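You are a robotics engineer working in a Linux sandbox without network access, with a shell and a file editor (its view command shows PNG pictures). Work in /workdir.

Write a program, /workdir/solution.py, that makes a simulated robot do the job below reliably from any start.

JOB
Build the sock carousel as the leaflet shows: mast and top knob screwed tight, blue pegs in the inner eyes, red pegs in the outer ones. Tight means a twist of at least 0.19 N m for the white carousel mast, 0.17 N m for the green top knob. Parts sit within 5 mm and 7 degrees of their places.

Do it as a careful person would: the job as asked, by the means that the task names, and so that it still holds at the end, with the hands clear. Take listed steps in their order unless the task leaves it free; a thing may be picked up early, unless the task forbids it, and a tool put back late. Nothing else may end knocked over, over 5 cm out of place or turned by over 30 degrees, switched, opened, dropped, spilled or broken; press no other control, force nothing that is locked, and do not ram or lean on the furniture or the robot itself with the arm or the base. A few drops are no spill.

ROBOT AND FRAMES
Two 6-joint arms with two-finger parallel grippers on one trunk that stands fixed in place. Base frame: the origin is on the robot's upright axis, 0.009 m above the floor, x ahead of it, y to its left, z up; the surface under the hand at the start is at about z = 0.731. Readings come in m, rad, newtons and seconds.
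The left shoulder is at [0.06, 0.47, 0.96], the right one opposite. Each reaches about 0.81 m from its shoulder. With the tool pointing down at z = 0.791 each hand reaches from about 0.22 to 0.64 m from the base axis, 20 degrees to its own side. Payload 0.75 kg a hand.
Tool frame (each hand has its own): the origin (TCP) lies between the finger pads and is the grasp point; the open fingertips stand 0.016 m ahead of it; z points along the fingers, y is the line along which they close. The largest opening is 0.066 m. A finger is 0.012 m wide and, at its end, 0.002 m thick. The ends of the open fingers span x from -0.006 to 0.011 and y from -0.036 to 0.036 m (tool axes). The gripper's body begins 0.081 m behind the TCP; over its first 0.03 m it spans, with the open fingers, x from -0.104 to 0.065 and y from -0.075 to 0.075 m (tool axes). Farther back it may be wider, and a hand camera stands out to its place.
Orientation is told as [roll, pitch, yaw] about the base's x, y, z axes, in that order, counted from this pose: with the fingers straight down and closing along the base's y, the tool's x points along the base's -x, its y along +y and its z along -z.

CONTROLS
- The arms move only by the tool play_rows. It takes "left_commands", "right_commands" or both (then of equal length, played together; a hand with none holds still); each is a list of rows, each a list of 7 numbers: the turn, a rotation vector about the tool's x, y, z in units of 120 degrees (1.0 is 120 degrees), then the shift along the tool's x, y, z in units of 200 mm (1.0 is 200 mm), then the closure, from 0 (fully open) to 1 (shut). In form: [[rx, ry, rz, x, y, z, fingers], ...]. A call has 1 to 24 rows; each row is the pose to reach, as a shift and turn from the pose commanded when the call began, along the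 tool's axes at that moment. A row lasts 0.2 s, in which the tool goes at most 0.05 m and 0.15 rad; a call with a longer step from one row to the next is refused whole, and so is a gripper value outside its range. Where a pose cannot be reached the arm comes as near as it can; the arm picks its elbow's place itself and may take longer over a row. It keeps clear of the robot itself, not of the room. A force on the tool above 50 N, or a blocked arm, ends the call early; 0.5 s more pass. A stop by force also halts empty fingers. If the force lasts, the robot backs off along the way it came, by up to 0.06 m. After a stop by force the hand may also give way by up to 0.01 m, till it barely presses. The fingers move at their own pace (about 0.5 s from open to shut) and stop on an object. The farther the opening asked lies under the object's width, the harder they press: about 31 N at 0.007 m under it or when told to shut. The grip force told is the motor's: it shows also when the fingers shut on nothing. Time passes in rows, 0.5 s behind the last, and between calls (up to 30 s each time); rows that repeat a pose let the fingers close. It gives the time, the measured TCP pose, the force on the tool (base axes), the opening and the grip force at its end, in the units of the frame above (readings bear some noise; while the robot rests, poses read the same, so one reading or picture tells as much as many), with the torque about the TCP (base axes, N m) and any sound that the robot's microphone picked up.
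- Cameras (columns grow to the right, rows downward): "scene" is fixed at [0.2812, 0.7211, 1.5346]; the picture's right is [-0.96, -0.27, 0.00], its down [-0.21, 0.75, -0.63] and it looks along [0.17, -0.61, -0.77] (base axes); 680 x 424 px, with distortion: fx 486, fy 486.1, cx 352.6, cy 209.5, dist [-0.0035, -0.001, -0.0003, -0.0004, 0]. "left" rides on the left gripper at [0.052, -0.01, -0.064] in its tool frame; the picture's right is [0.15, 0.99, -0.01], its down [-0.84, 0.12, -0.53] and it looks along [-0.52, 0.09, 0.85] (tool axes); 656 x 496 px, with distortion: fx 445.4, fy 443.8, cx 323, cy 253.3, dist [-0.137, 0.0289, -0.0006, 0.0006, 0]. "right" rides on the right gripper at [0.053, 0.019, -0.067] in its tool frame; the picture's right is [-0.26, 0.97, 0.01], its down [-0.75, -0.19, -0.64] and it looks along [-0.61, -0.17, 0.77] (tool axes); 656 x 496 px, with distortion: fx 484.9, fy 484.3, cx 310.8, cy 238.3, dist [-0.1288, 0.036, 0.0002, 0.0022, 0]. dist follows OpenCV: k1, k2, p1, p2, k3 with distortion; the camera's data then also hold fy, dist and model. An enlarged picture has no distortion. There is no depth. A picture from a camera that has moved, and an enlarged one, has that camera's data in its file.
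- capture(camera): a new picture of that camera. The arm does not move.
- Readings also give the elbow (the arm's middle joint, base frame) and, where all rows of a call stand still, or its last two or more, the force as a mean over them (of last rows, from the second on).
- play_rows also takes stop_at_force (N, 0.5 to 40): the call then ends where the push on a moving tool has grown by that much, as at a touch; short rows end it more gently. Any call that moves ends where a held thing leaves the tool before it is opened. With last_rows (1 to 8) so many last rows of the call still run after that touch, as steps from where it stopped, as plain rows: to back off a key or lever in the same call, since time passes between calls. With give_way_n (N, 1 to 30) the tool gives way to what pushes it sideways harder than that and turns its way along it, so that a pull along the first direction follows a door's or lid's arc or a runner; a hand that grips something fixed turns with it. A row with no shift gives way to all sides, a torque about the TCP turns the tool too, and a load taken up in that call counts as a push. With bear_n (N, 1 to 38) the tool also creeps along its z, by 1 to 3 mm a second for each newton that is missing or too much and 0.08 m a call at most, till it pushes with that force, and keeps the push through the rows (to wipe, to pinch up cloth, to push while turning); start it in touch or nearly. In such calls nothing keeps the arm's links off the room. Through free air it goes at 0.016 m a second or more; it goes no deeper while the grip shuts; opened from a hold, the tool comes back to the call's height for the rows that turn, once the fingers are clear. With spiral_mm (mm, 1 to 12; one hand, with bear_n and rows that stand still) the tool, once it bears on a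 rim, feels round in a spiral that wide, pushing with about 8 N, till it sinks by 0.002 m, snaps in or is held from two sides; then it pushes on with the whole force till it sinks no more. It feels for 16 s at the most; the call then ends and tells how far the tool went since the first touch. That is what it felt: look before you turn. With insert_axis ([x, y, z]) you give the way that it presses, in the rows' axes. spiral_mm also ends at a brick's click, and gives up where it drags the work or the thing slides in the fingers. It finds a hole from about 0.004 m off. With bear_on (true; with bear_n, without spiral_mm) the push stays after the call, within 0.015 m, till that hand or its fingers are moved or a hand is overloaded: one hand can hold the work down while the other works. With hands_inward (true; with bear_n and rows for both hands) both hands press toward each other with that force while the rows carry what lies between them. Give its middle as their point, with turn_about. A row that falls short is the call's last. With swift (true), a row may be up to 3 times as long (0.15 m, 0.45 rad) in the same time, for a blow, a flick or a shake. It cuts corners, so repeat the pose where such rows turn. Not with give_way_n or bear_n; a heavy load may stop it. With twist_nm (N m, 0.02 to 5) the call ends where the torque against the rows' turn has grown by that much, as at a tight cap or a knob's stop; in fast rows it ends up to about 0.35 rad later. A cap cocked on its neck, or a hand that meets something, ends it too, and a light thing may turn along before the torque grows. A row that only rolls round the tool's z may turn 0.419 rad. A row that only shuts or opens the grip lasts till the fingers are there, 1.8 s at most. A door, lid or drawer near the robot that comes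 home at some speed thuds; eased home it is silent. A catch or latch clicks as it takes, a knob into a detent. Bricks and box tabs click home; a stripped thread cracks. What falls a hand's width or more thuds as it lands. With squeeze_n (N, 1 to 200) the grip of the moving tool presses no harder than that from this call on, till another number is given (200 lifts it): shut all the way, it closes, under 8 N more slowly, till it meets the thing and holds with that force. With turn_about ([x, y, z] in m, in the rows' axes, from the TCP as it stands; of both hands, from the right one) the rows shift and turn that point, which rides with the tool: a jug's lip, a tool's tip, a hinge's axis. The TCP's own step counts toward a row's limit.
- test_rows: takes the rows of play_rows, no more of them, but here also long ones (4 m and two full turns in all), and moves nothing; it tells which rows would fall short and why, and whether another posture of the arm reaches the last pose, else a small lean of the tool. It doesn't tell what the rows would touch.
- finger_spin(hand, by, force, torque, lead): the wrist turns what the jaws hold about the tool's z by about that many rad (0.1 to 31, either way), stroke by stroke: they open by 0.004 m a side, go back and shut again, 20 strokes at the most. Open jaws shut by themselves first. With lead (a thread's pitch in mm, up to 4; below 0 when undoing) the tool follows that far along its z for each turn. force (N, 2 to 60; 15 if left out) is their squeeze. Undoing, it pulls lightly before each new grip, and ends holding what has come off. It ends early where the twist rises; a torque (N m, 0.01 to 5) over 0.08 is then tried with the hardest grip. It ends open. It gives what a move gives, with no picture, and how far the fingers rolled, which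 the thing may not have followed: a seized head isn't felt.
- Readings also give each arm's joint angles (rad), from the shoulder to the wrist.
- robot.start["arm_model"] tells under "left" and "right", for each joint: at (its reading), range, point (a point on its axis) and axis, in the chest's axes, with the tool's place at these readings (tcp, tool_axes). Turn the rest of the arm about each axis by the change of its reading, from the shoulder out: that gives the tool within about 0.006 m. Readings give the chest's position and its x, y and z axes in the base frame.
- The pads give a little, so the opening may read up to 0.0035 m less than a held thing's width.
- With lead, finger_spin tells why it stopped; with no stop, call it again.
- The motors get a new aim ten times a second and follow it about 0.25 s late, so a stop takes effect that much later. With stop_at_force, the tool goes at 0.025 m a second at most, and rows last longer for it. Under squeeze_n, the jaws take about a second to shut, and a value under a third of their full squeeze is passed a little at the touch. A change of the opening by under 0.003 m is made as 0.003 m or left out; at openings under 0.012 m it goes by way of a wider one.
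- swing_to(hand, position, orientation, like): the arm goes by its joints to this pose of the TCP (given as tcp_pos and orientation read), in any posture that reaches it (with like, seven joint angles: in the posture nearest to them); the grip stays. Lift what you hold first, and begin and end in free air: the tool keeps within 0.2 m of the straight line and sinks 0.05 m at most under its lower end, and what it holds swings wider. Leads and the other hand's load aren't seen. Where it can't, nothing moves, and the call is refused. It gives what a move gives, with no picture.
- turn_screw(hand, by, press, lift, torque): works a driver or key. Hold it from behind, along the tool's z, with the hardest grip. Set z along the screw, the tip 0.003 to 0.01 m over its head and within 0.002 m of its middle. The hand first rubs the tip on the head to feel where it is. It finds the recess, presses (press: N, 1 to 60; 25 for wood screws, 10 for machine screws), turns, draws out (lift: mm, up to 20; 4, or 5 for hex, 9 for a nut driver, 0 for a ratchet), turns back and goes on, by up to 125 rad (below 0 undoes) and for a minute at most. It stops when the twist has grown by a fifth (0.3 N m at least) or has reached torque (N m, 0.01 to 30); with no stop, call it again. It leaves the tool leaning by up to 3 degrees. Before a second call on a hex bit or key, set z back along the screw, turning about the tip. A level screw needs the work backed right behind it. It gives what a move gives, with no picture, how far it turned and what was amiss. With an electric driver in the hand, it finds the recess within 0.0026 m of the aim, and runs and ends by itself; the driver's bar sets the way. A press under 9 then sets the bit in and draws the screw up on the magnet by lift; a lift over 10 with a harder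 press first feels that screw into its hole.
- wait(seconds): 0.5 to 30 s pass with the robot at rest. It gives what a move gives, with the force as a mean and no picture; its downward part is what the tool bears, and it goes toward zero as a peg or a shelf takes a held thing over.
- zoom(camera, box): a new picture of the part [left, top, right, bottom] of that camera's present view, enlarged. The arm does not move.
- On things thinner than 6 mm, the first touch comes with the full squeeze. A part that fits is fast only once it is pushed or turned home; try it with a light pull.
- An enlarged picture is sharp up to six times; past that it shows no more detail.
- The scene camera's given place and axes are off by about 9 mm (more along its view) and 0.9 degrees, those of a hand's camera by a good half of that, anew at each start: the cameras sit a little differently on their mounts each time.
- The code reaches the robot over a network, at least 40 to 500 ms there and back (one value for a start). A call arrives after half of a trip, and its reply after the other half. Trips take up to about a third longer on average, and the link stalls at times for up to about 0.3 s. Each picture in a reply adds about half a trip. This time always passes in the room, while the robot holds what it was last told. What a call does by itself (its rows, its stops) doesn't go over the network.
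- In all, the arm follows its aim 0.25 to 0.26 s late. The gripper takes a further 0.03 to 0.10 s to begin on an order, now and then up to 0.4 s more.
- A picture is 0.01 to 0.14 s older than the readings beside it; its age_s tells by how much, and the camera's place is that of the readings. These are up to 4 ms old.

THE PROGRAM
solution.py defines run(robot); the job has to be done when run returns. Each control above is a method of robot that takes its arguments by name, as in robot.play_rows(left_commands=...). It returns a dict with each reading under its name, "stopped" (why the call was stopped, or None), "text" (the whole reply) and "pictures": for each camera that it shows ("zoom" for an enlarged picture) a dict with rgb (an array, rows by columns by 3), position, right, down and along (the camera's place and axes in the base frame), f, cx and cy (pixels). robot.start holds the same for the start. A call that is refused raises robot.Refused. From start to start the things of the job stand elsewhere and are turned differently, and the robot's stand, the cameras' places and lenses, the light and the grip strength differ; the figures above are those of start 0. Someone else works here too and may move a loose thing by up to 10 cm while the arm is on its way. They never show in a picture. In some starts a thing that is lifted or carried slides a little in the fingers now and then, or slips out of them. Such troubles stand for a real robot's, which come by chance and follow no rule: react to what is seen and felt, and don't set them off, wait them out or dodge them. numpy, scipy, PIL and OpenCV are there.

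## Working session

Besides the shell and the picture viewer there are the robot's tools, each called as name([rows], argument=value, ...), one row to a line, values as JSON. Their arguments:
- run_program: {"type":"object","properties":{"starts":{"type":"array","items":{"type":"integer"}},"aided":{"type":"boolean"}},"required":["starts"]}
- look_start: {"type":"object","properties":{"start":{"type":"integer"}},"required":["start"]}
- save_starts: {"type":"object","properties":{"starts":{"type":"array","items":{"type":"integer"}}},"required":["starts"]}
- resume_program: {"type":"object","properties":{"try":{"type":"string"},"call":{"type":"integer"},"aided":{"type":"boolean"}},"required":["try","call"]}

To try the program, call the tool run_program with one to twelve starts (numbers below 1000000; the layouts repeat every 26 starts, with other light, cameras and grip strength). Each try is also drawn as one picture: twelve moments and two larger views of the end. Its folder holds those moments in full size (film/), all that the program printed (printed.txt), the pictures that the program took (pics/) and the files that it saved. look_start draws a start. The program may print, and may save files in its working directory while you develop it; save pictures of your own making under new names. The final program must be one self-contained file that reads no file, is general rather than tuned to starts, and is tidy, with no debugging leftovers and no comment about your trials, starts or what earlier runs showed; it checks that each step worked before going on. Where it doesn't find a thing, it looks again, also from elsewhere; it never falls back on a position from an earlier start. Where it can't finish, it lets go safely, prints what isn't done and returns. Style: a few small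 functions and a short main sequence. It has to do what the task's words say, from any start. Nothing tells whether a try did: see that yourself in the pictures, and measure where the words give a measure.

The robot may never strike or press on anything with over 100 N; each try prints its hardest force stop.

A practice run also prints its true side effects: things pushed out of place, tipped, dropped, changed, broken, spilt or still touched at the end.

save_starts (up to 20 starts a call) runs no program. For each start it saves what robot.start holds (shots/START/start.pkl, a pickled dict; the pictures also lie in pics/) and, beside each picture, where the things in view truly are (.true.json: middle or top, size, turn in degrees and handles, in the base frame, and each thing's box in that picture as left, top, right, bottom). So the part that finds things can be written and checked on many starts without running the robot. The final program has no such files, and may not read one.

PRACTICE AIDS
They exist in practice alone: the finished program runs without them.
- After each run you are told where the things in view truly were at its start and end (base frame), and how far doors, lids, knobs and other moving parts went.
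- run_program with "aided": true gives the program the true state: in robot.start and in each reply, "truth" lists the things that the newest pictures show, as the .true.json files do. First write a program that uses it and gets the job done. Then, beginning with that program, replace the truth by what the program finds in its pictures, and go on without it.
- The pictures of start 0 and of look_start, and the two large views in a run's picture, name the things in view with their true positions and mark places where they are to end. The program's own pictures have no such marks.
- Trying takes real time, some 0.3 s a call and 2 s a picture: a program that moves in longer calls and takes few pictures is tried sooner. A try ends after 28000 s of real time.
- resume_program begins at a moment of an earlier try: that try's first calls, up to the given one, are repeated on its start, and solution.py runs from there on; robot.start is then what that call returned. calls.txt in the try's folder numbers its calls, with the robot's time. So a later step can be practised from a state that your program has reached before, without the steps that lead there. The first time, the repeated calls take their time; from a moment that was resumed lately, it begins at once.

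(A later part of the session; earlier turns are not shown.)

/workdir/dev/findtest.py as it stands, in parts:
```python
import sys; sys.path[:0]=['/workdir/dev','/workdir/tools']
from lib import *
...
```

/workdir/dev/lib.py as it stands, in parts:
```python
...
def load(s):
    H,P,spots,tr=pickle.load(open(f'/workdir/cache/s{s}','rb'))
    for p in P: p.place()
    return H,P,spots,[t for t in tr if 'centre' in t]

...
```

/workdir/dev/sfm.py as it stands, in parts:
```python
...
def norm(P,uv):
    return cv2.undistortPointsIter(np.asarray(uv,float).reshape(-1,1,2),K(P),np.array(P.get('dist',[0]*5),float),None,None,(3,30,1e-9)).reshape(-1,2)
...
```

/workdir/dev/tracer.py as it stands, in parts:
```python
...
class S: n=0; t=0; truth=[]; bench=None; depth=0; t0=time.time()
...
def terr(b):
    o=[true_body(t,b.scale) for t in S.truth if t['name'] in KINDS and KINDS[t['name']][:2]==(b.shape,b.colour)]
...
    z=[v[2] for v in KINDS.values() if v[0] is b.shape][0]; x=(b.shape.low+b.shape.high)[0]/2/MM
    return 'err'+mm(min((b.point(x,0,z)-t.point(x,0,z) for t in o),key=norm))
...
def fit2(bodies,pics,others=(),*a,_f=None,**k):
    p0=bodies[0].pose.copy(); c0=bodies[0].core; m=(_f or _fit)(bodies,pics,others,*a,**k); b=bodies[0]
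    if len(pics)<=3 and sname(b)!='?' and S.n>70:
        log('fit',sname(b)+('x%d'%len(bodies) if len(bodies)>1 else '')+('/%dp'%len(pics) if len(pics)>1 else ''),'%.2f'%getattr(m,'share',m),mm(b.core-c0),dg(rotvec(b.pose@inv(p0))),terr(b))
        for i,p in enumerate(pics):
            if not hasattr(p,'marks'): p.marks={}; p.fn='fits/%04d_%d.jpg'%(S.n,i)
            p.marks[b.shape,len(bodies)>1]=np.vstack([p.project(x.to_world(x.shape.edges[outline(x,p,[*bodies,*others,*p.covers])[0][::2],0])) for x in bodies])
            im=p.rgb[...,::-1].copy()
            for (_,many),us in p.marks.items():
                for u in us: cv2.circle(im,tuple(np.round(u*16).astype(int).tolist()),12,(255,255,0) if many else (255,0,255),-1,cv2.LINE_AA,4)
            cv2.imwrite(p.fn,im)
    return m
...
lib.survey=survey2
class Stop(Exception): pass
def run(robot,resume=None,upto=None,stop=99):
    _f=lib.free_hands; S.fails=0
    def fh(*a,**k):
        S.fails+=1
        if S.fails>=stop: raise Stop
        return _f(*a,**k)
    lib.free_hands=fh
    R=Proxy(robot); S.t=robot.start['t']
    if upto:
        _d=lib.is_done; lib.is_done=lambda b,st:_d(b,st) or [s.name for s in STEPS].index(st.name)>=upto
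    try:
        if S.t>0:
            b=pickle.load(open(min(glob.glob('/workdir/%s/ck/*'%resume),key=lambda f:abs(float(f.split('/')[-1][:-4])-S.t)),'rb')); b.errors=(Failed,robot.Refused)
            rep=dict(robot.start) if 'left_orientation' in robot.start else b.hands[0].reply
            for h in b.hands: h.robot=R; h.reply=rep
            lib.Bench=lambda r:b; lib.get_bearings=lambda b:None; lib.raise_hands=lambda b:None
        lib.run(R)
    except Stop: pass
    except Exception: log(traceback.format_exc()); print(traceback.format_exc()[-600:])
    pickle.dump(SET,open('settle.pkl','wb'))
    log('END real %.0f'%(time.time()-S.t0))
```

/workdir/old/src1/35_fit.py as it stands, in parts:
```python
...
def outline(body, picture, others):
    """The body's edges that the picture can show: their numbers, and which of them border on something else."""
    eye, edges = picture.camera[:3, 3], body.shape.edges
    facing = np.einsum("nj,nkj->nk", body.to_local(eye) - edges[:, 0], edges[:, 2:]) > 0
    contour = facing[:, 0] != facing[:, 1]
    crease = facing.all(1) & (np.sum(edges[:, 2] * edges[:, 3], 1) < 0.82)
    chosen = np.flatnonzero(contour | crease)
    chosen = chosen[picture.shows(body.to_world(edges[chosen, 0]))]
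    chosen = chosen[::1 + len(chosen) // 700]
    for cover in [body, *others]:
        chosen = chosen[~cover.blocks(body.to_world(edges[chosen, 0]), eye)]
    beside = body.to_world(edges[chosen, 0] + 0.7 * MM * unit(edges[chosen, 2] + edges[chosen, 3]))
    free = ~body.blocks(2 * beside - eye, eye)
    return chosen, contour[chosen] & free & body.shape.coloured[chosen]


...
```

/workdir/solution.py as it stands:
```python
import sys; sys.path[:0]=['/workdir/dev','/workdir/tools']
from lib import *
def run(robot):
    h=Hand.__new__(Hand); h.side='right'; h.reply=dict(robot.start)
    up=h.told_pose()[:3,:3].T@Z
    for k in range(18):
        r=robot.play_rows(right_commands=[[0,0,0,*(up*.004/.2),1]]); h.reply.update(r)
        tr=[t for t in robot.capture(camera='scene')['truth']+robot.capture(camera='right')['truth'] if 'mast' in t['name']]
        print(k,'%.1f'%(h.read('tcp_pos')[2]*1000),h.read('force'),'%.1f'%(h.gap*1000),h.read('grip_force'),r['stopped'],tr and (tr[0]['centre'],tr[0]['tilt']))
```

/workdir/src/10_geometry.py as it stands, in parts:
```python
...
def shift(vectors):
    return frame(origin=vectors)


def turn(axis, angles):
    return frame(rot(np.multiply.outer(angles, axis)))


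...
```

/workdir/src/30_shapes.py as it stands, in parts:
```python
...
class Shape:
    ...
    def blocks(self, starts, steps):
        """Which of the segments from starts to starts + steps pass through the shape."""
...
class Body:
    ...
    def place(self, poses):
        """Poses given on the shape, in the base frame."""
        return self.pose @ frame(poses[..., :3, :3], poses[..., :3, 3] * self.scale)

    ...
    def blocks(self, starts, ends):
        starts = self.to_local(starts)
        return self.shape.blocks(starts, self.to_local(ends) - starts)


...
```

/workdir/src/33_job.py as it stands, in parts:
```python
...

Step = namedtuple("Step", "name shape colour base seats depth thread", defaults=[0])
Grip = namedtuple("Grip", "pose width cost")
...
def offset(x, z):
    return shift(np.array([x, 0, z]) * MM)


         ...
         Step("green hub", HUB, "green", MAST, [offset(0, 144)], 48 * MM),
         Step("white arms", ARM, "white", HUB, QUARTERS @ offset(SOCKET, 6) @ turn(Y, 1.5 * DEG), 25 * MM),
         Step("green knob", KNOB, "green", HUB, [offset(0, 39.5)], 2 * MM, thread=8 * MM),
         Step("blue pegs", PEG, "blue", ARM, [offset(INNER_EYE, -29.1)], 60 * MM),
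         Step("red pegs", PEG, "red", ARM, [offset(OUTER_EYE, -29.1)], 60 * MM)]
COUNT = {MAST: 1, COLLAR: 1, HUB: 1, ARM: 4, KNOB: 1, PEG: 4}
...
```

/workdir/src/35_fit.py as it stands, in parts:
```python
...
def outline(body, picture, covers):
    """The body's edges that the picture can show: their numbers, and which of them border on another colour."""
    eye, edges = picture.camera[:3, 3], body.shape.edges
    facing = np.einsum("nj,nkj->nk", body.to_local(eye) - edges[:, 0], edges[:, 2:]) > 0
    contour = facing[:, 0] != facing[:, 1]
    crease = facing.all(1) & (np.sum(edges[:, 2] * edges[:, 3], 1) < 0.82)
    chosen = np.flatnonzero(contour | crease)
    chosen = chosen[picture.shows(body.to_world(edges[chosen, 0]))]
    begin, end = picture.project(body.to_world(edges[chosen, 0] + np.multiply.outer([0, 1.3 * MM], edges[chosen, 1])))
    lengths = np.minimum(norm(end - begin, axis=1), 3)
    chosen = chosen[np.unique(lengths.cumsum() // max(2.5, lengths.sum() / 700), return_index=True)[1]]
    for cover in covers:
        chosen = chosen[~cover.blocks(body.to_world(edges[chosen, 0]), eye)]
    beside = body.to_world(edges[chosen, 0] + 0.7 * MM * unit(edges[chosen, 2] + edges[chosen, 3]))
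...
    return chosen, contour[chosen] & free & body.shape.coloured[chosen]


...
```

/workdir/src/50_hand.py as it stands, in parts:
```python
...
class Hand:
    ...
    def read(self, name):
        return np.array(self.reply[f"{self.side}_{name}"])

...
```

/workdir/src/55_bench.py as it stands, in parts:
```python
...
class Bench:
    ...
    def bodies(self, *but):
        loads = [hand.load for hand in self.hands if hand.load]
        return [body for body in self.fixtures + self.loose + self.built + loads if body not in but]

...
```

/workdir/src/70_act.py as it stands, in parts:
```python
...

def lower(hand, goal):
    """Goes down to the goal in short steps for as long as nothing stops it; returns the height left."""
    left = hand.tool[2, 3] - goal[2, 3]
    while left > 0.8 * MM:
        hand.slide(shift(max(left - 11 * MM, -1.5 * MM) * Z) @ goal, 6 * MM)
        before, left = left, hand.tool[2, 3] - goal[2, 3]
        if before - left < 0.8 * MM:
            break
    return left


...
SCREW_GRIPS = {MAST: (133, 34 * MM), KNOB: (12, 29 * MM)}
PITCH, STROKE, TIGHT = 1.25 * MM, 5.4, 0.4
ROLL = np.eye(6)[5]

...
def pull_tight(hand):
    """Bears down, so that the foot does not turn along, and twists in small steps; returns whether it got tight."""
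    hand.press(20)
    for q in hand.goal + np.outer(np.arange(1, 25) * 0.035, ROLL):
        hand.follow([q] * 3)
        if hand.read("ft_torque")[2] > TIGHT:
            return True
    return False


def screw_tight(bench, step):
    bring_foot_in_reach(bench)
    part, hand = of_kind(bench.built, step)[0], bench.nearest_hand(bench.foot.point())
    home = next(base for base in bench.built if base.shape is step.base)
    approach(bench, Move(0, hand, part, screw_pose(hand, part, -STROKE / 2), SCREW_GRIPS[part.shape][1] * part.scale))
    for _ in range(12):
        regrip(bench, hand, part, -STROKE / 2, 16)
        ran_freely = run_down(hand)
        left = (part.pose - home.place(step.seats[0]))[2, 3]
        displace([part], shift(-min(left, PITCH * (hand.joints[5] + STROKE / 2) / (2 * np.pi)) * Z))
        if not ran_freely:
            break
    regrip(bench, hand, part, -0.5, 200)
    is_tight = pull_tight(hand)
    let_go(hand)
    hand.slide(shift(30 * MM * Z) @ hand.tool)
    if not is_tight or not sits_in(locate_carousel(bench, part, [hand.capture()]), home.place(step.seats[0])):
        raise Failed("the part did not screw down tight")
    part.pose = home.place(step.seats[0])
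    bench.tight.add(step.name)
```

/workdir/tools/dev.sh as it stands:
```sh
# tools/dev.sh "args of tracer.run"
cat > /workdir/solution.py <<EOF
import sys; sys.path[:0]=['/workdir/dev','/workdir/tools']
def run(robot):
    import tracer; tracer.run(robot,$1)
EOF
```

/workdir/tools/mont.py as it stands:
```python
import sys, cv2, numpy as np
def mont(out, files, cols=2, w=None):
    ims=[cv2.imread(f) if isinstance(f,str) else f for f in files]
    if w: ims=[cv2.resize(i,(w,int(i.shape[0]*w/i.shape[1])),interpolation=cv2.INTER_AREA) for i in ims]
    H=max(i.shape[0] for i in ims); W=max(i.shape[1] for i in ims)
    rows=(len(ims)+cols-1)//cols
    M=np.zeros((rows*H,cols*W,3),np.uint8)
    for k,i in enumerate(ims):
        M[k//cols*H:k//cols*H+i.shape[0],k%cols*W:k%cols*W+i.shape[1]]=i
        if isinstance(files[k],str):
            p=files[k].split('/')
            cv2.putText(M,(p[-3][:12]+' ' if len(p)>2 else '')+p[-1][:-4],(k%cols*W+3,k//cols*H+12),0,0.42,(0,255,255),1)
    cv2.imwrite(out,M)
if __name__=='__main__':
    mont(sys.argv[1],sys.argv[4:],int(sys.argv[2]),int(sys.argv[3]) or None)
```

```bash
cd /workdir
python - <<'EOF'
import sys; sys.path.insert(0,'/workdir/tools'); from ed import *
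sub('35_','''    free = ~body.blocks(2 * beside - eye, eye)
''','''    free = ~np.any([cover.blocks(6 * beside - 5 * eye, eye) for cover in {body, *covers} if cover.colour == body.colour], 0)
''')
sub('35_','which of them border on something else','which of them border on another colour')
sub('33_','QUARTERS @ offset(SOCKET, 6), 25','QUARTERS @ offset(SOCKET, 6) @ turn(Y, 1.5 * DEG), 25')
sub('33_','2 * MM, thread=6.5 * MM','2 * MM, thread=8 * MM')
sub('dev/tracer.py',"""    if not o: return ''""","""    if not o: return 'no truth' if S.truth else ''""")
EOF
python - <<'EOF'
import json,glob
for f in sorted(glob.glob('/workdir/shots/*/pics/*.true.json'))[:60]:
    d=json.load(open(f)); d=d if isinstance(d,list) else d.get('things',d)
    print(f.split('/')[3],f.split('/')[-1][:9],[ (t['name'],t.get('centre'),t.get('size')) for t in d if 'knob' in t['name']])
EOF
```

```text
0 000_left. []
0 000_right []
0 000_scene []
1 000_left. []
1 000_right []
1 000_scene []
10 000_left. []
10 000_right []
10 000_scene []
11 000_left. []
11 000_right []
11 000_scene []
12 000_left. []
12 000_right []
12 000_scene []
2 000_left. []
2 000_right []
2 000_scene []
26 000_left. [('green top knob', [0.51, -0.144, 0.747], [0.053, 0.05, 0.023])]
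26 000_right [('green top knob', [0.51, -0.144, 0.747], [0.053, 0.05, 0.023])]
26 000_scene [('green top knob', [0.51, -0.144, 0.747], [0.053, 0.05, 0.023])]
27 000_left. []
27 000_right []
27 000_scene []
28 000_left. []
28 000_right []
28 000_scene []
29 000_left. []
29 000_right []
29 000_scene []
3 000_left. []
3 000_right []
3 000_scene []
30 000_left. []
30 000_right []
30 000_scene []
31 000_left. []
31 000_right []
31 000_scene []
32 000_left. []
32 000_right []
32 000_scene []
33 000_left. []
33 000_right []
33 000_scene []
34 000_left. []
34 000_right []
34 000_scene []
35 000_left. []
35 000_right []
35 000_scene []
36 000_left. []
36 000_right []
36 000_scene []
37 000_left. []
37 000_right []
37 000_scene []
38 000_left. []
38 000_right []
38 000_scene []
```

```bash
cd /workdir && python - <<'EOF'
import sys; sys.path.insert(0,'/workdir/tools'); from ed import *
sub('dev/tracer.py',"class Stop(Exception): pass","""def keep(name):
    f=getattr(lib,name)
    def g(*a):
        poses=[(x,x.pose) for x in a[0].bodies()]
        try: return f(*a)
        except Failed:
            pickle.dump((name,a,poses,S.truth),open('fail%04d.pkl'%S.n,'wb')); raise
    setattr(lib,name,g)
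for n in('locate','locate_carousel'): keep(n)
class Stop(Exception): pass""")
EOF
OMP_NUM_THREADS=1 python dev/mock.py 12 && sh tools/dev.sh "stop=1,resume='runs/026_start12'"
```

```text
12 (727 605) [look 5] (607 500) m:R75/1.8 c:L25/0.9 h:R10/0.5 a:L37/1.1 a:L18/1.6 SPIN45 a:L37/2.3 a:L25/1.7 k:L25/0.7 b:R10/0.4 b:R18/0.7 b:R10/0.8 b:R25/0.8 r:R10/0.4 r:R31/0.9 r:R31/1.0 r:R-0/2.2 | sim 1707 calls 745 pics 251 cpu 31
```

resume_program(try="026_start12", call=559, aided=true)

```text
start 12: the program ran to its end; ended at 952 s after 0 calls; force stops 0; side effects: none; picture: runs/028_start12/film.png
truly, at the start (base frame, m): weighted carousel foot middle [0.531, -0.085, 0.77], turned -93.0 degrees; black thrust collar middle [0.586, 0.129, 0.755], turned -1.0 degrees; green square hub middle [0.507, -0.264, 0.765], turned -59.0 degrees; white carousel arm middle [0.355, 0.231, 0.768], turned -95.0 degrees; blue swivel peg middle [0.424, -0.382, 0.79], turned 135.0 degrees; red swivel peg middle [0.417, -0.238, 0.79], turned -87.0 degrees; white carousel arm middle [0.405, 0.226, 0.768], turned -95.0 degrees; blue swivel peg middle [0.33, -0.29, 0.79], turned -87.0 degrees; red swivel peg middle [0.42, -0.286, 0.79], turned -87.0 degrees; white carousel arm middle [0.458, 0.236, 0.764], turned 85.0 degrees; blue swivel peg middle [0.422, -0.334, 0.79], turned -148.0 degrees; red swivel peg middle [0.332, -0.338, 0.79], turned 113.0 degrees; white carousel arm middle [0.506, 0.202, 0.768], turned -119.0 degrees; blue swivel peg middle [0.334, -0.386, 0.79], turned -102.0 degrees; red swivel peg middle [0.328, -0.242, 0.79], turned 5.0 degrees; white carousel mast middle [0.487, -0.451, 0.763], turned -109.0 degrees
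truly, at the end (base frame, m): weighted carousel foot middle [0.35, -0.053, 0.77], turned -97.0 degrees; green square hub middle [0.349, -0.052, 0.939], turned 87.0 degrees; white carousel arm middle [0.345, -0.13, 0.944], turned -93.0 degrees; blue swivel peg middle [0.424, -0.382, 0.79], turned 135.0 degrees; red swivel peg middle [0.417, -0.238, 0.79], turned -87.0 degrees; white carousel arm middle [0.353, 0.025, 0.944], turned 87.0 degrees; blue swivel peg middle [0.33, -0.29, 0.79], turned -87.0 degrees; red swivel peg middle [0.42, -0.286, 0.79], turned -87.0 degrees; white carousel arm middle [0.272, -0.049, 0.944], turned 177.0 degrees; blue swivel peg middle [0.422, -0.334, 0.79], turned -148.0 degrees; red swivel peg middle [0.332, -0.338, 0.79], turned 113.0 degrees; white carousel arm middle [0.427, -0.056, 0.944], turned -3.0 degrees; blue swivel peg middle [0.334, -0.386, 0.79], turned -102.0 degrees; red swivel peg middle [0.328, -0.242, 0.79], turned 5.0 degrees; white carousel mast middle [0.35, -0.053, 0.877], turned -81.0 degrees; green top knob middle [0.579, 0.238, 0.762], turned 150.0 degrees
un
    persist(bench, advance, step)
    ~~~~~~~^^^^^^^^^^^^^^^^^^^^^^
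  File "/workdir/src/90_main.py", line 47, in persist
    return action(bench, *arguments)
  File "/workdir/dev/tracer.py", line 27, in g
    x=pre(*a,**k) if pre else ''
      ~~~^^^^^^^^
  File "/workdir/dev/tracer.py", line 93, in ck
    pickle.dump(b,open('ck/%.1f.pkl'%S.t,'wb')); return 'CKPT '+(a[-1].name if a and isinstance(a[-1],Step) else '')+' real %.0f'%(time.time()-S.t0)
    ~~~~~~~~~~~^^^^^^^^^^^^^^^^^^^^^^^^^^^^^^^^
_pickle.PicklingError: Can't pickle <class 'lib.Bench'>: it's not the same object as lib.Bench
```

```bash
cd /workdir && python - <<'EOF'
import sys; sys.path.insert(0,'/workdir/tools'); from ed import *
sub('dev/tracer.py',"lib.Bench=lambda r:b;","""Bench.__init__=lambda s,r:s.__dict__.update(b.__dict__)
            for x in b.built:
                if x.shape is ARM: x.pose=min([y for y in b.built if y.shape is HUB][0].place(STEPS[3].seats),key=lambda p:norm(p-x.pose))
           """)
EOF
python -c "import ast;ast.parse(open('/workdir/dev/tracer.py').read())"; grep -n -A3 "Bench.__init__" dev/tracer.py
```

```text
126:            Bench.__init__=lambda s,r:s.__dict__.update(b.__dict__)
127-            for x in b.built:
128-                if x.shape is ARM: x.pose=min([y for y in b.built if y.shape is HUB][0].place(STEPS[3].seats),key=lambda p:norm(p-x.pose))
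129-            lib.get_bearings=lambda b:None; lib.raise_hands=lambda b:None
```

resume_program(try="026_start12", call=559, aided=true)

```text
start 12: the program ran to its end; ended at 1295 s after 196 calls; force stops 0; side effects: sc peg blue1 is still touched; picture: runs/029_start12/film.png
truly, at the start (base frame, m): weighted carousel foot middle [0.531, -0.085, 0.77], turned -93.0 degrees; black thrust collar middle [0.586, 0.129, 0.755], turned -1.0 degrees; green square hub middle [0.507, -0.264, 0.765], turned -59.0 degrees; white carousel arm middle [0.355, 0.231, 0.768], turned -95.0 degrees; blue swivel peg middle [0.424, -0.382, 0.79], turned 135.0 degrees; red swivel peg middle [0.417, -0.238, 0.79], turned -87.0 degrees; white carousel arm middle [0.405, 0.226, 0.768], turned -95.0 degrees; blue swivel peg middle [0.33, -0.29, 0.79], turned -87.0 degrees; red swivel peg middle [0.42, -0.286, 0.79], turned -87.0 degrees; white carousel arm middle [0.458, 0.236, 0.764], turned 85.0 degrees; blue swivel peg middle [0.422, -0.334, 0.79], turned -148.0 degrees; red swivel peg middle [0.332, -0.338, 0.79], turned 113.0 degrees; white carousel arm middle [0.506, 0.202, 0.768], turned -119.0 degrees; blue swivel peg middle [0.334, -0.386, 0.79], turned -102.0 degrees; red swivel peg middle [0.328, -0.242, 0.79], turned 5.0 degrees; white carousel mast middle [0.487, -0.451, 0.763], turned -109.0 degrees
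truly, at the end (base frame, m): weighted carousel foot middle [0.35, -0.053, 0.77], turned -97.0 degrees; green square hub middle [0.35, -0.053, 0.939], turned 88.0 degrees; white carousel arm middle [0.347, -0.13, 0.938], turned -92.0 degrees; blue swivel peg middle [0.347, -0.13, 0.939], turned 166.0 degrees; red swivel peg middle [0.417, -0.238, 0.79], turned -88.0 degrees; white carousel arm middle [0.353, 0.024, 0.948], turned 88.0 degrees; red swivel peg middle [0.419, -0.286, 0.79], turned -88.0 degrees; white carousel arm middle [0.272, -0.051, 0.945], turned 178.0 degrees; blue swivel peg middle [0.421, -0.334, 0.79], turned -148.0 degrees; white carousel arm middle [0.427, -0.056, 0.945], turned -2.0 degrees; red swivel peg middle [0.327, -0.242, 0.79], turned 5.0 degrees; white carousel mast middle [0.35, -0.053, 0.877], turned -80.0 degrees; green top knob middle [0.35, -0.053, 0.976], turned 9.0 degrees; swivel peg tray middle [0.43, -0.309, 0.781], turned -88.0 degrees; carousel arm tray middle [0.474, 0.217, 0.761], turned -95.0 degrees
Setback: the carousel is not where it was
```

```bash
cd /workdir && cut -c1-170 runs/029_start12/log.txt | grep -v "shut_on" | sed -n '14,200p'
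```

```text
  46 1024.4   run_down -> True roll 2.70 F[2.9 2.5 9.3] T[-0.24  0.22 -0.01] gap 29.2
  58 1045.8   run_down -> True roll 2.70 F[ 0.2 -1.1  5.9] T[-0.14  0.26  0.02] gap 29.2
  68 1065.7   run_down -> True roll 2.69 F[-1.5 -3.6  7. ] T[ 0.29 -0.16  0.07] gap 28.8
  73 1072.2   fit FOOTx9 0.77 (0.5 0.1 -0.1) <-0.0 -0.0 0.1> err(-3.3 2.1 0.0)
  73 1072.2   fit KNOB 0.85 (0.3 -0.2 1.2) <-0.1 0.0 0.0> err(-3.0 1.9 -2.2)
  78 1086.6   run_down -> True roll 2.70 F[-1.6 -1.3  5.8] T[0.12 0.16 0.05] gap 28.6
  83 1093.1   fit FOOTx9 0.77 (-0.2 0.1 -0.1) <0.0 -0.0 -0.0> err(-3.6 2.2 -0.1)
  83 1093.1   fit KNOB 0.89 (0.3 -0.3 1.2) <-0.1 0.0 0.0> err(-3.2 1.9 -1.4)
  88 1106.5   run_down -> True roll 2.70 F[ 4.3  6.4 10.3] T[-0.04 -0.07  0.07] gap 28.8
  93 1112.9   fit FOOTx9 0.76 (-0.1 -0.2 0.2) <0.0 -0.0 -0.1> err(-3.7 2.0 0.1)
  93 1112.9   fit KNOB 0.87 (0.5 -0.3 1.2) <-0.2 -0.0 0.0> err(-3.2 1.7 -1.3)
  98 1126.5   run_down -> True roll 2.69 F[4.1 4.7 8.6] T[0.09 0.22 0.05] gap 28.8
 103 1133.0   fit FOOTx9 0.68 (0.1 -0.2 0.1) <-0.0 -0.0 0.2> err(-3.6 1.9 0.2)
 103 1133.0   fit KNOB 0.87 (0.2 0.0 1.0) <-0.2 -0.0 0.0> err(-3.4 1.9 -1.5)
 109 1149.2   run_down -> True roll 2.70 F[-5.2 -7.   3.1] T[ 0.31 -0.04  0.06] gap 28.8
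 114 1155.7   fit FOOTx9 0.72 (-0.1 -0.0 0.0) <-0.0 -0.0 -0.0> err(-3.6 1.9 0.2)
 114 1155.7   fit KNOB 0.85 (0.3 -0.2 1.1) <-0.1 0.0 -0.0> err(-3.3 1.7 -1.5)
 119 1171.4   run_down -> True roll 2.69 F[ 4.9  8.1 10.6] T[-0.17  0.25  0.03] gap 29.2
 124 1177.6   fit FOOTx9 0.81 (0.2 -0.1 0.0) <-0.0 -0.0 -0.1> err(-3.4 1.8 0.2)
 124 1177.6   fit KNOB 0.93 (0.3 -0.1 0.6) <-0.2 -0.0 0.0> err(-3.2 1.6 -1.4)
 128 1185.8    NOTE play_rows stopped in row 15 (right hand): the torque grew by the amount asked; the commanded pose is now the measured one
 128 1185.8   run_down -> False roll -0.85 F[-3.3 -5.8  0.3] T[ 0.29 -0.19 -0.13] gap 29.2
 133 1189.9   fit FOOTx9 0.83 (-0.1 0.3 -0.3) <-0.0 0.0 3.0> err(-3.6 2.0 -0.1)
 133 1189.9   fit KNOB 0.93 (0.1 -0.3 0.4) <0.1 0.0 -0.0> err(-3.5 1.7 -2.0)
 142 1200.2   pull_tight -> True roll -0.39 F[ 8.9 10.9 28. ] T[-0.26  0.35  0.63] gap 28.4
 147 1205.3   fit FOOTx9 0.93 (-0.0 -0.4 -0.3) <0.0 -0.0 -2.8> err(-3.5 1.6 -0.4)
 147 1205.3   fit KNOB 0.98 (0.1 -0.2 0.4) <-0.0 -0.0 0.0> err(-3.5 1.4 -2.2)
 147 1205.3 advance CKPT blue pegs real 332
 147 1205.3  approach PEG right cost 0.4 at (420.8 -381.1 833.3) tilt 10 q[ 0.24  0.22  2.13  0.02  0.63 -0.04]
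 150 1211.1   fit PEG 0.98 (0.2 -0.1 -0.3) <0.0 -0.5 -0.1> err(-4.4 0.8 -0.2)
 152 1212.8   fit PEG 0.72 (-0.1 0.0 -0.1) <0.0 0.5 -0.4> err(-4.7 0.8 -0.3)
 153 1214.6  approach -> F[-4.2 -1.4  3.7] T[-0.1   0.34  0.04] gap 35.4
 156 1218.0  fit PEG 0.81 (-0.0 0.2 1.0) <0.5 0.3 -2.3> err(-4.6 1.0 0.5)
 156 1218.0  put_on 
 158 1223.1   line_up right cost 0.3 at (343.9 -126.2 976.8) tilt 11 q[ 0.89  0.19  1.62 -0.02  1.13  0.1 ] nudge(0.0 0.0 0.0)
 159 1223.1    fit PEG 0.75 (0.1 -0.0 -0.2) <-0.2 0.2 -1.0> err(-4.1 2.3 -1.4)
 168 1241.2    fit PEG 0.79 (-0.0 -0.0 0.0) <-0.1 -0.1 -1.0> err(-4.1 2.3 -1.4)
 168 1241.2    fit PEG/2p 0.53 (3.2 -1.0 1.8) <2.4 0.9 -8.2> err(-1.1 2.1 0.5)
 168 1241.2    fit FOOTx9/2p 0.77 (-3.4 0.9 1.8) <-0.0 0.0 -0.2> err(-6.9 2.5 1.4)
 168 1241.2    fit ARM/2p 0.91 (-0.0 0.3 0.1) <0.0 -0.0 0.1> err(-7.1 2.1 -1.1)
 170 1245.3    fit PEG 0.78 (0.2 -0.7 0.1) <-2.7 -0.9 2.3> err(-4.1 2.2 -1.9)
 178 1254.9    fit PEG 0.75 (-0.3 -0.4 0.2) <-2.1 1.3 -5.0> err(-4.8 1.1 -1.7)
 178 1254.9    fit PEG/2p 0.50 (0.9 -0.1 2.0) <4.0 -3.8 -4.9> err(-2.7 2.3 0.3)
 178 1254.9    fit FOOTx9/2p 0.73 (3.1 -0.6 0.3) <-0.0 0.0 0.0> err(-3.8 1.8 1.7)
 178 1254.9    fit ARM/2p 0.80 (0.1 -0.1 -0.1) <0.1 -0.0 0.1> err(-3.9 1.1 -1.1)
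 180 1264.4    fit PEG 0.81 (-0.6 -0.8 0.0) <-3.0 2.4 -1.8> err(-4.1 0.8 -1.2)
 188 1277.8    fit PEG 0.82 (-0.0 0.0 -0.0) <-0.1 0.4 -0.6> err(-4.3 1.0 -1.2)
 188 1277.8    fit PEG/2p 0.57 (1.7 -0.3 1.6) <3.3 -2.6 6.1> err(-1.7 1.6 0.4)
 188 1277.8    fit FOOTx9/2p 0.73 (-0.5 0.2 -0.2) <-0.0 0.0 0.0> err(-4.3 2.0 1.5)
 188 1277.8    fit ARM/2p 0.82 (0.0 -0.3 -0.2) <0.1 -0.0 0.1> err(-4.4 1.0 -1.4)
 188 1277.8   line_up -> off(0.3 -0.3 63.4)
 195 1294.4   lower -> left 2.2 off(2.3 -1.8 2.2) <0.1 -0.2 -0.1> F[ 1.4 -1.5  4.1] T[ 0.11  0.02 -0.02] gap 22.0
 196 1294.4    fit PEG 0.68 (-0.5 -0.7 0.1) <-2.9 1.4 -1.8> err(-3.9 0.4 -1.4)
 196 1294.4    fit FOOTx9 0.64 (0.4 -2.9 -0.2) <0.0 -0.0 -0.7> err(-3.9 -0.8 1.2)
 196 1294.4    fit ARM 0.28 (-0.1 -0.7 -0.3) <0.1 0.0 -0.4> err(-6.2 -2.2 4.3)
 196 1294.4    FAILED in has_entered the carousel is not where it was
 196 1294.4 END real 463
```

```bash
cd /workdir && ls runs/029_start12/fits | tail -14 | tr '\n' ' '; cd runs/029_start12/fits; python /workdir/tools/mont.py /workdir/view/a.png 2 656 0156_0.jpg 0188_0.jpg 0188_1.jpg 0196_0.jpg
```

```text
0147_0.jpg 0150_0.jpg 0152_0.jpg 0156_0.jpg 0159_0.jpg 0168_0.jpg 0168_1.jpg 0170_0.jpg 0178_0.jpg 0178_1.jpg 0180_0.jpg 0188_0.jpg 0188_1.jpg 0196_0.jpg 
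```

View /workdir/view/a.png

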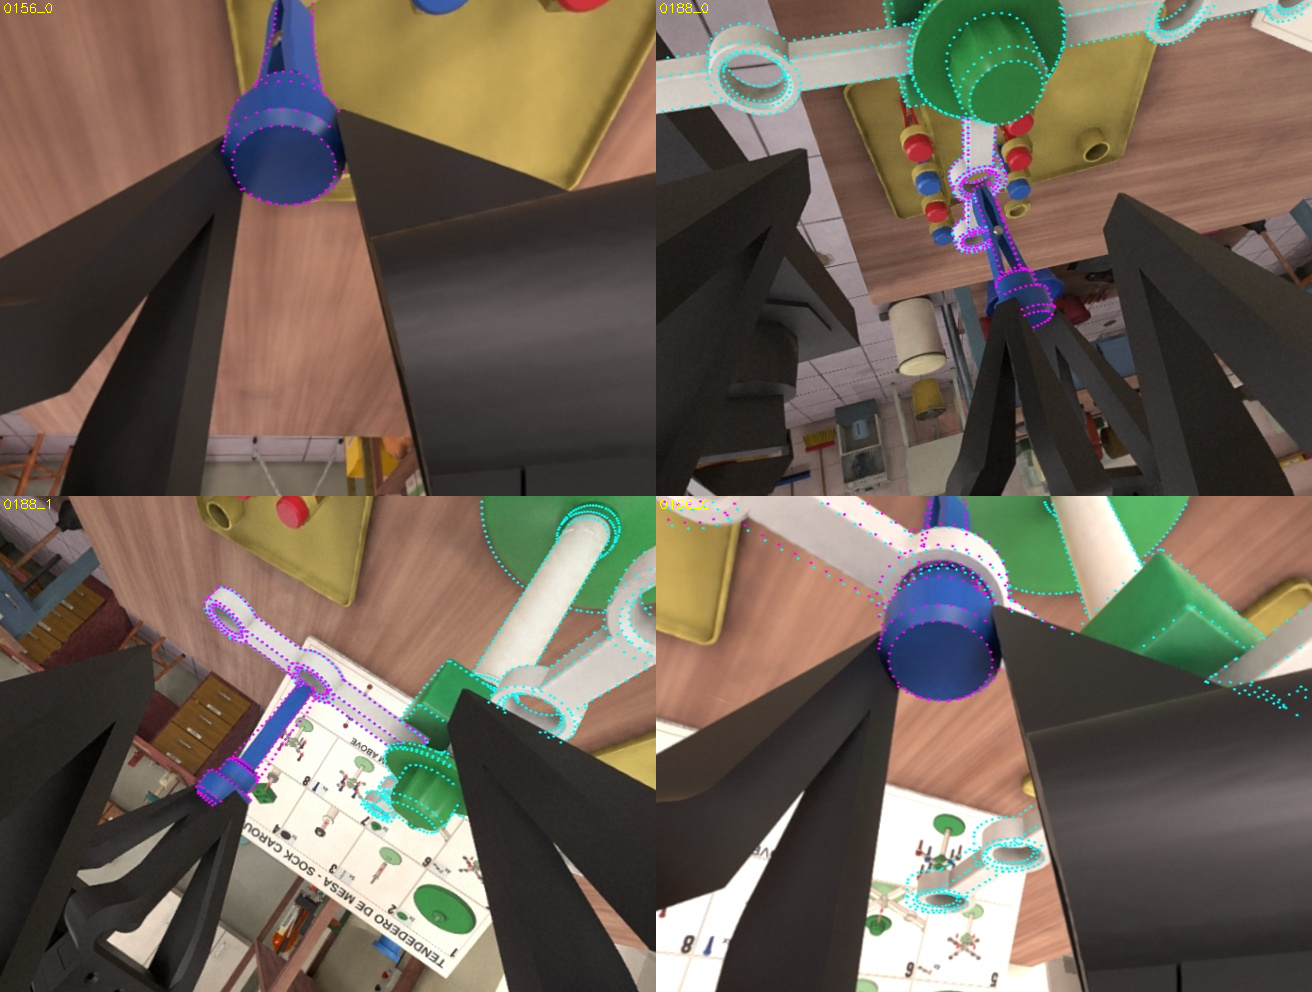

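```bash
cd /workdir
python - <<'EOF'
import sys; sys.path.insert(0,'/workdir/tools'); from ed import *
sub('33_','"name shape colour base seats depth thread", defaults=[0]','"name shape colour base seats depth thread fall", defaults=[0, 0]')
sub('33_','thread=8 * MM','thread=9 * MM')
sub('33_','[offset(INNER_EYE, -29.1)], 60 * MM)','[offset(INNER_EYE, -29.1)], 60 * MM, fall=13 * MM)')
sub('33_','[offset(OUTER_EYE, -29.1)], 60 * MM)','[offset(OUTER_EYE, -29.1)], 60 * MM, fall=13 * MM)')
sub('70_','''        lower(hand, goal)
        if has''','''        lower(hand, shift(step.fall * Z) @ goal)
        if has''')
sub('70_','np.arange(1, 25) * 0.035','np.arange(1, 50) * 0.015')
sub('70_','5.4, 0.4\n','5.4, 0.36\n')
sub('70_','for _ in range(12):','for _ in range(16):')
EOF
tail -2 runs/029_start12/calls.txt; grep -n "1205.3" runs/029_start12/calls.txt; OMP_NUM_THREADS=1 python dev/mock.py 12 && sh tools/dev.sh "stop=1,resume='runs/029_start12'"
```

```text
754 1294.4 s play_rows
755 1294.5 s capture
705:705 1205.3 s play_rows
706:706 1205.3 s capture
12 (727 605) [look 5] (607 500) m:R75/1.8 c:L25/0.9 h:R10/0.5 a:L37/1.1 a:L18/1.6 SPIN45 a:L37/2.3 a:L25/1.7 k:L25/0.7 b:R10/0.4 b:R18/0.7 b:R10/0.8 b:R25/0.8 r:R10/0.4 r:R31/0.9 r:R31/1.0 r:R-0/2.2 | sim 1704 calls 739 pics 253 cpu 35
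```

resume_program(try="029_start12", call=706, aided=true)

```text
start 12: the program ran to its end; ended at 1285 s after 45 calls; force stops 0; side effects: none; picture: runs/030_start12/film.png
truly, at the start (base frame, m): weighted carousel foot middle [0.531, -0.085, 0.77], turned -93.0 degrees; black thrust collar middle [0.586, 0.129, 0.755], turned -1.0 degrees; green square hub middle [0.507, -0.264, 0.765], turned -59.0 degrees; white carousel arm middle [0.355, 0.231, 0.768], turned -95.0 degrees; blue swivel peg middle [0.424, -0.382, 0.79], turned 135.0 degrees; red swivel peg middle [0.417, -0.238, 0.79], turned -87.0 degrees; white carousel arm middle [0.405, 0.226, 0.768], turned -95.0 degrees; blue swivel peg middle [0.33, -0.29, 0.79], turned -87.0 degrees; red swivel peg middle [0.42, -0.286, 0.79], turned -87.0 degrees; white carousel arm middle [0.458, 0.236, 0.764], turned 85.0 degrees; blue swivel peg middle [0.422, -0.334, 0.79], turned -148.0 degrees; red swivel peg middle [0.332, -0.338, 0.79], turned 113.0 degrees; white carousel arm middle [0.506, 0.202, 0.768], turned -119.0 degrees; blue swivel peg middle [0.334, -0.386, 0.79], turned -102.0 degrees; red swivel peg middle [0.328, -0.242, 0.79], turned 5.0 degrees; white carousel mast middle [0.487, -0.451, 0.763], turned -109.0 degrees
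truly, at the end (base frame, m): weighted carousel foot middle [0.35, -0.053, 0.77], turned -97.0 degrees; green square hub middle [0.349, -0.053, 0.939], turned 87.0 degrees; white carousel arm middle [0.345, -0.13, 0.944], turned -93.0 degrees; blue swivel peg middle [0.346, -0.129, 0.95], turned -179.0 degrees; red swivel peg middle [0.418, -0.238, 0.79], turned -87.0 degrees; white carousel arm middle [0.353, 0.025, 0.944], turned 87.0 degrees; red swivel peg middle [0.42, -0.286, 0.79], turned -87.0 degrees; white carousel arm middle [0.272, -0.049, 0.944], turned 177.0 degrees; blue swivel peg middle [0.422, -0.334, 0.79], turned -148.0 degrees; white carousel arm middle [0.427, -0.056, 0.944], turned -3.0 degrees; red swivel peg middle [0.328, -0.242, 0.79], turned 5.0 degrees; white carousel mast middle [0.35, -0.053, 0.877], turned -81.0 degrees; green top knob middle [0.35, -0.053, 0.976], turned 9.0 degrees; swivel peg tray middle [0.431, -0.309, 0.781], turned -87.0 degrees
Setback: a part is not where it was
```

```bash
cd /workdir && cut -c1-170 runs/030_start12/log.txt | tail -16; cd runs/030_start12/fits; python /workdir/tools/mont.py /workdir/view/a.png 2 656 $(ls | tail -2); ls ../film
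```

```text
   0 1205.3 advance CKPT blue pegs real 0
   0 1205.3  approach PEG right cost 0.4 at (420.8 -381.1 833.3) tilt 10 q[ 0.24  0.22  2.13  0.02  0.63 -0.04]
   7 1215.2  approach -> F[ 1.1  0.2 -6.8] T[ 0.04  0.   -0.04] gap 35.4
   8 1216.2  shut_on -> w 23.6 F[ 1.5  1.  -2.1] T[ 0.01 -0.34  0.07] gap 22.0
  10 1218.5  put_on 
  12 1224.9   line_up right cost 0.3 at (343.4 -126.0 976.6) tilt 11 q[ 0.87  0.19  1.62  0.04  1.13 -0.19] nudge(0.0 0.0 0.0)
  35 1272.2   line_up -> off(0.3 -0.4 64.1)
  40 1278.0   lower -> left -1.2 off(0.3 -2.3 -1.2) <-0.2 0.0 0.0> F[0.2 0.2 6.7] T[-0.34  0.21 -0.05] gap 22.0
  41 1278.0   has_entered -> True
  45 1284.7   FAILED in put_on a part is not where it was
  45 1284.7 END real 107
00_952s.png
01_1004s.png
02_1004s.png
03_1062s.png
04_1062s.png
05_1123s.png
06_1123s.png
07_1186s.png
08_1186s.png
09_1253s.png
10_1253s.png
11_1285s.pngTraceback (most recent call last):
  File "/workdir/tools/mont.py", line 15, in <module>
    mont(sys.argv[1],sys.argv[4:],int(sys.argv[2]),int(sys.argv[3]) or None)
    ~~~~^^^^^^^^^^^^^^^^^^^^^^^^^^^^^^^^^^^^^^^^^^^^^^^^^^^^^^^^^^^^^^^^^^^^
  File "/workdir/tools/mont.py", line 5, in mont
    H=max(i.shape[0] for i in ims); W=max(i.shape[1] for i in ims)
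ValueError: max() iterable argument is empty
```

View /workdir/view/a.png

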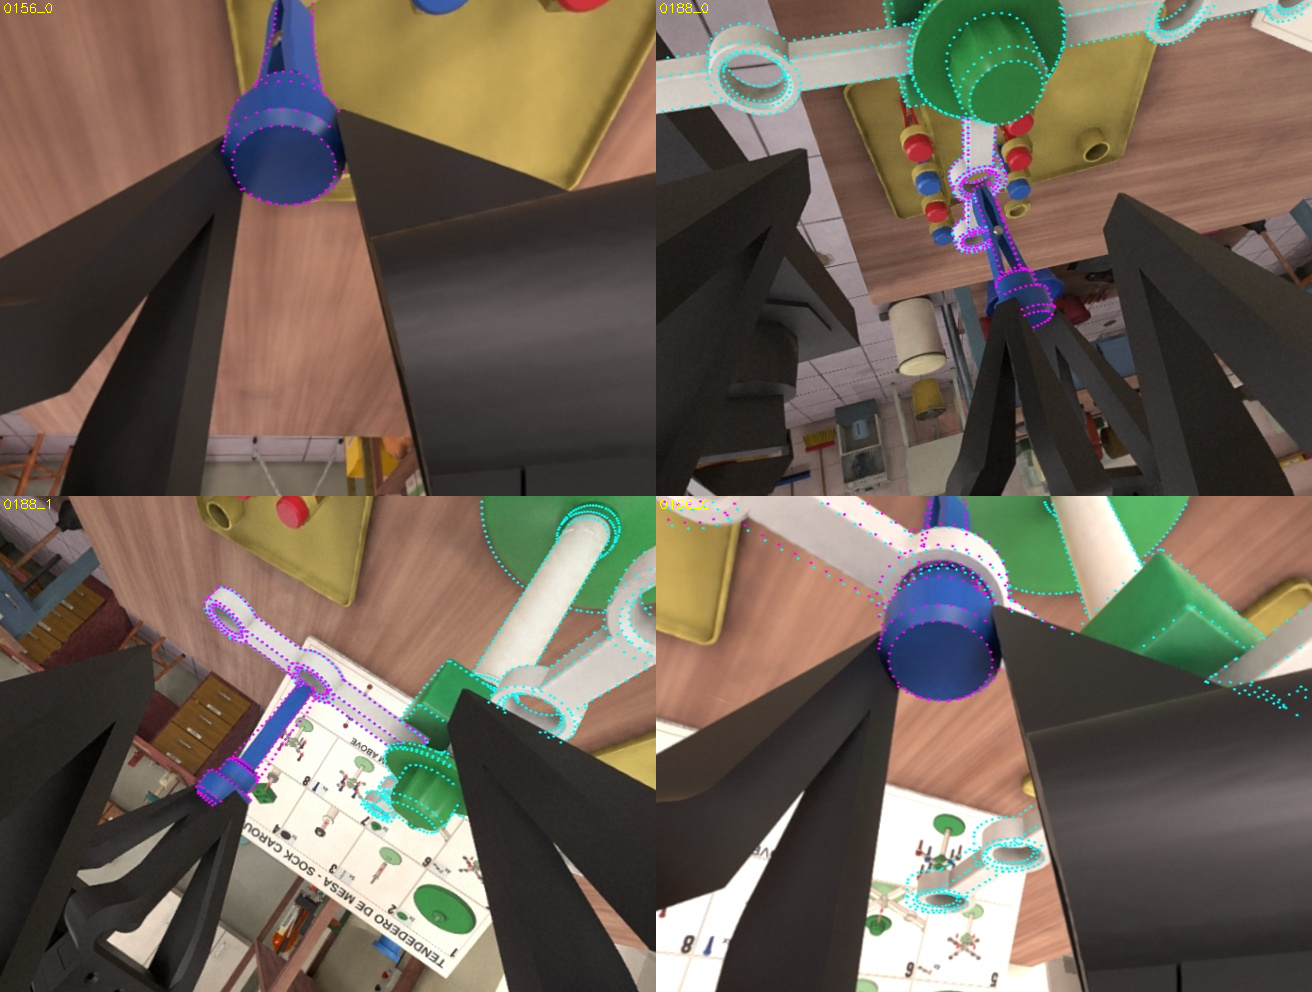

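```bash
cd /workdir && sed -i 's/ and S.n>70:/ and S.t>120:/' dev/tracer.py && cd runs/030_start12/pics && python /workdir/tools/mont.py /workdir/view/a.png 2 656 $(ls *.png | tail -2); ls /workdir/view | head -50 | tr '\n' ' '
```

```text
a.png b.png c.png tv.png 
```

View /workdir/view/a.png

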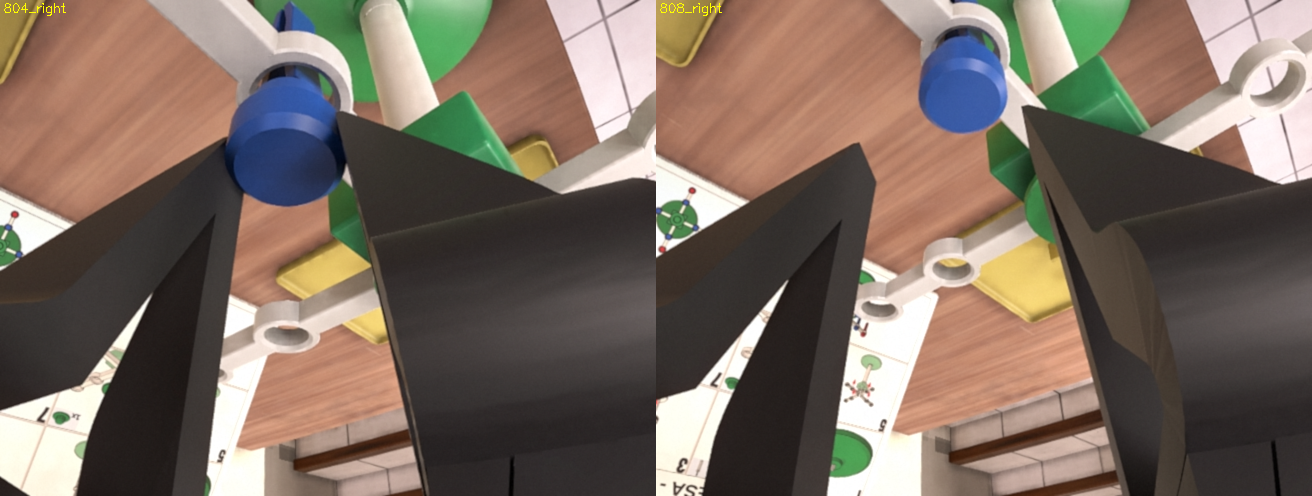

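```bash
cd /workdir && python - <<'EOF'
import cv2,glob,sys,numpy as np
sys.path.insert(0,'tools'); from mont import mont
fs=sorted(glob.glob('runs/030_start12/pics/*_left.png'))[-4:]+sorted(glob.glob('runs/029_start12/pics/*_left.png'))[-4:]
o=[]
for f in fs:
    im=cv2.imread(f); o.append(cv2.resize(im[130:330,230:430],None,fx=1.7,fy=1.7,interpolation=cv2.INTER_CUBIC))
mont('view/a.png',o,4)
EOF
ls runs/00*/pics | grep -c zoom; ls runs | head -12
```

```text
356
002_start0
004_start3
005_start3
005_start4
005_start6
006_start10
006_start12
006_start2
006_start7
007_start2
008_start2
009_start2
```

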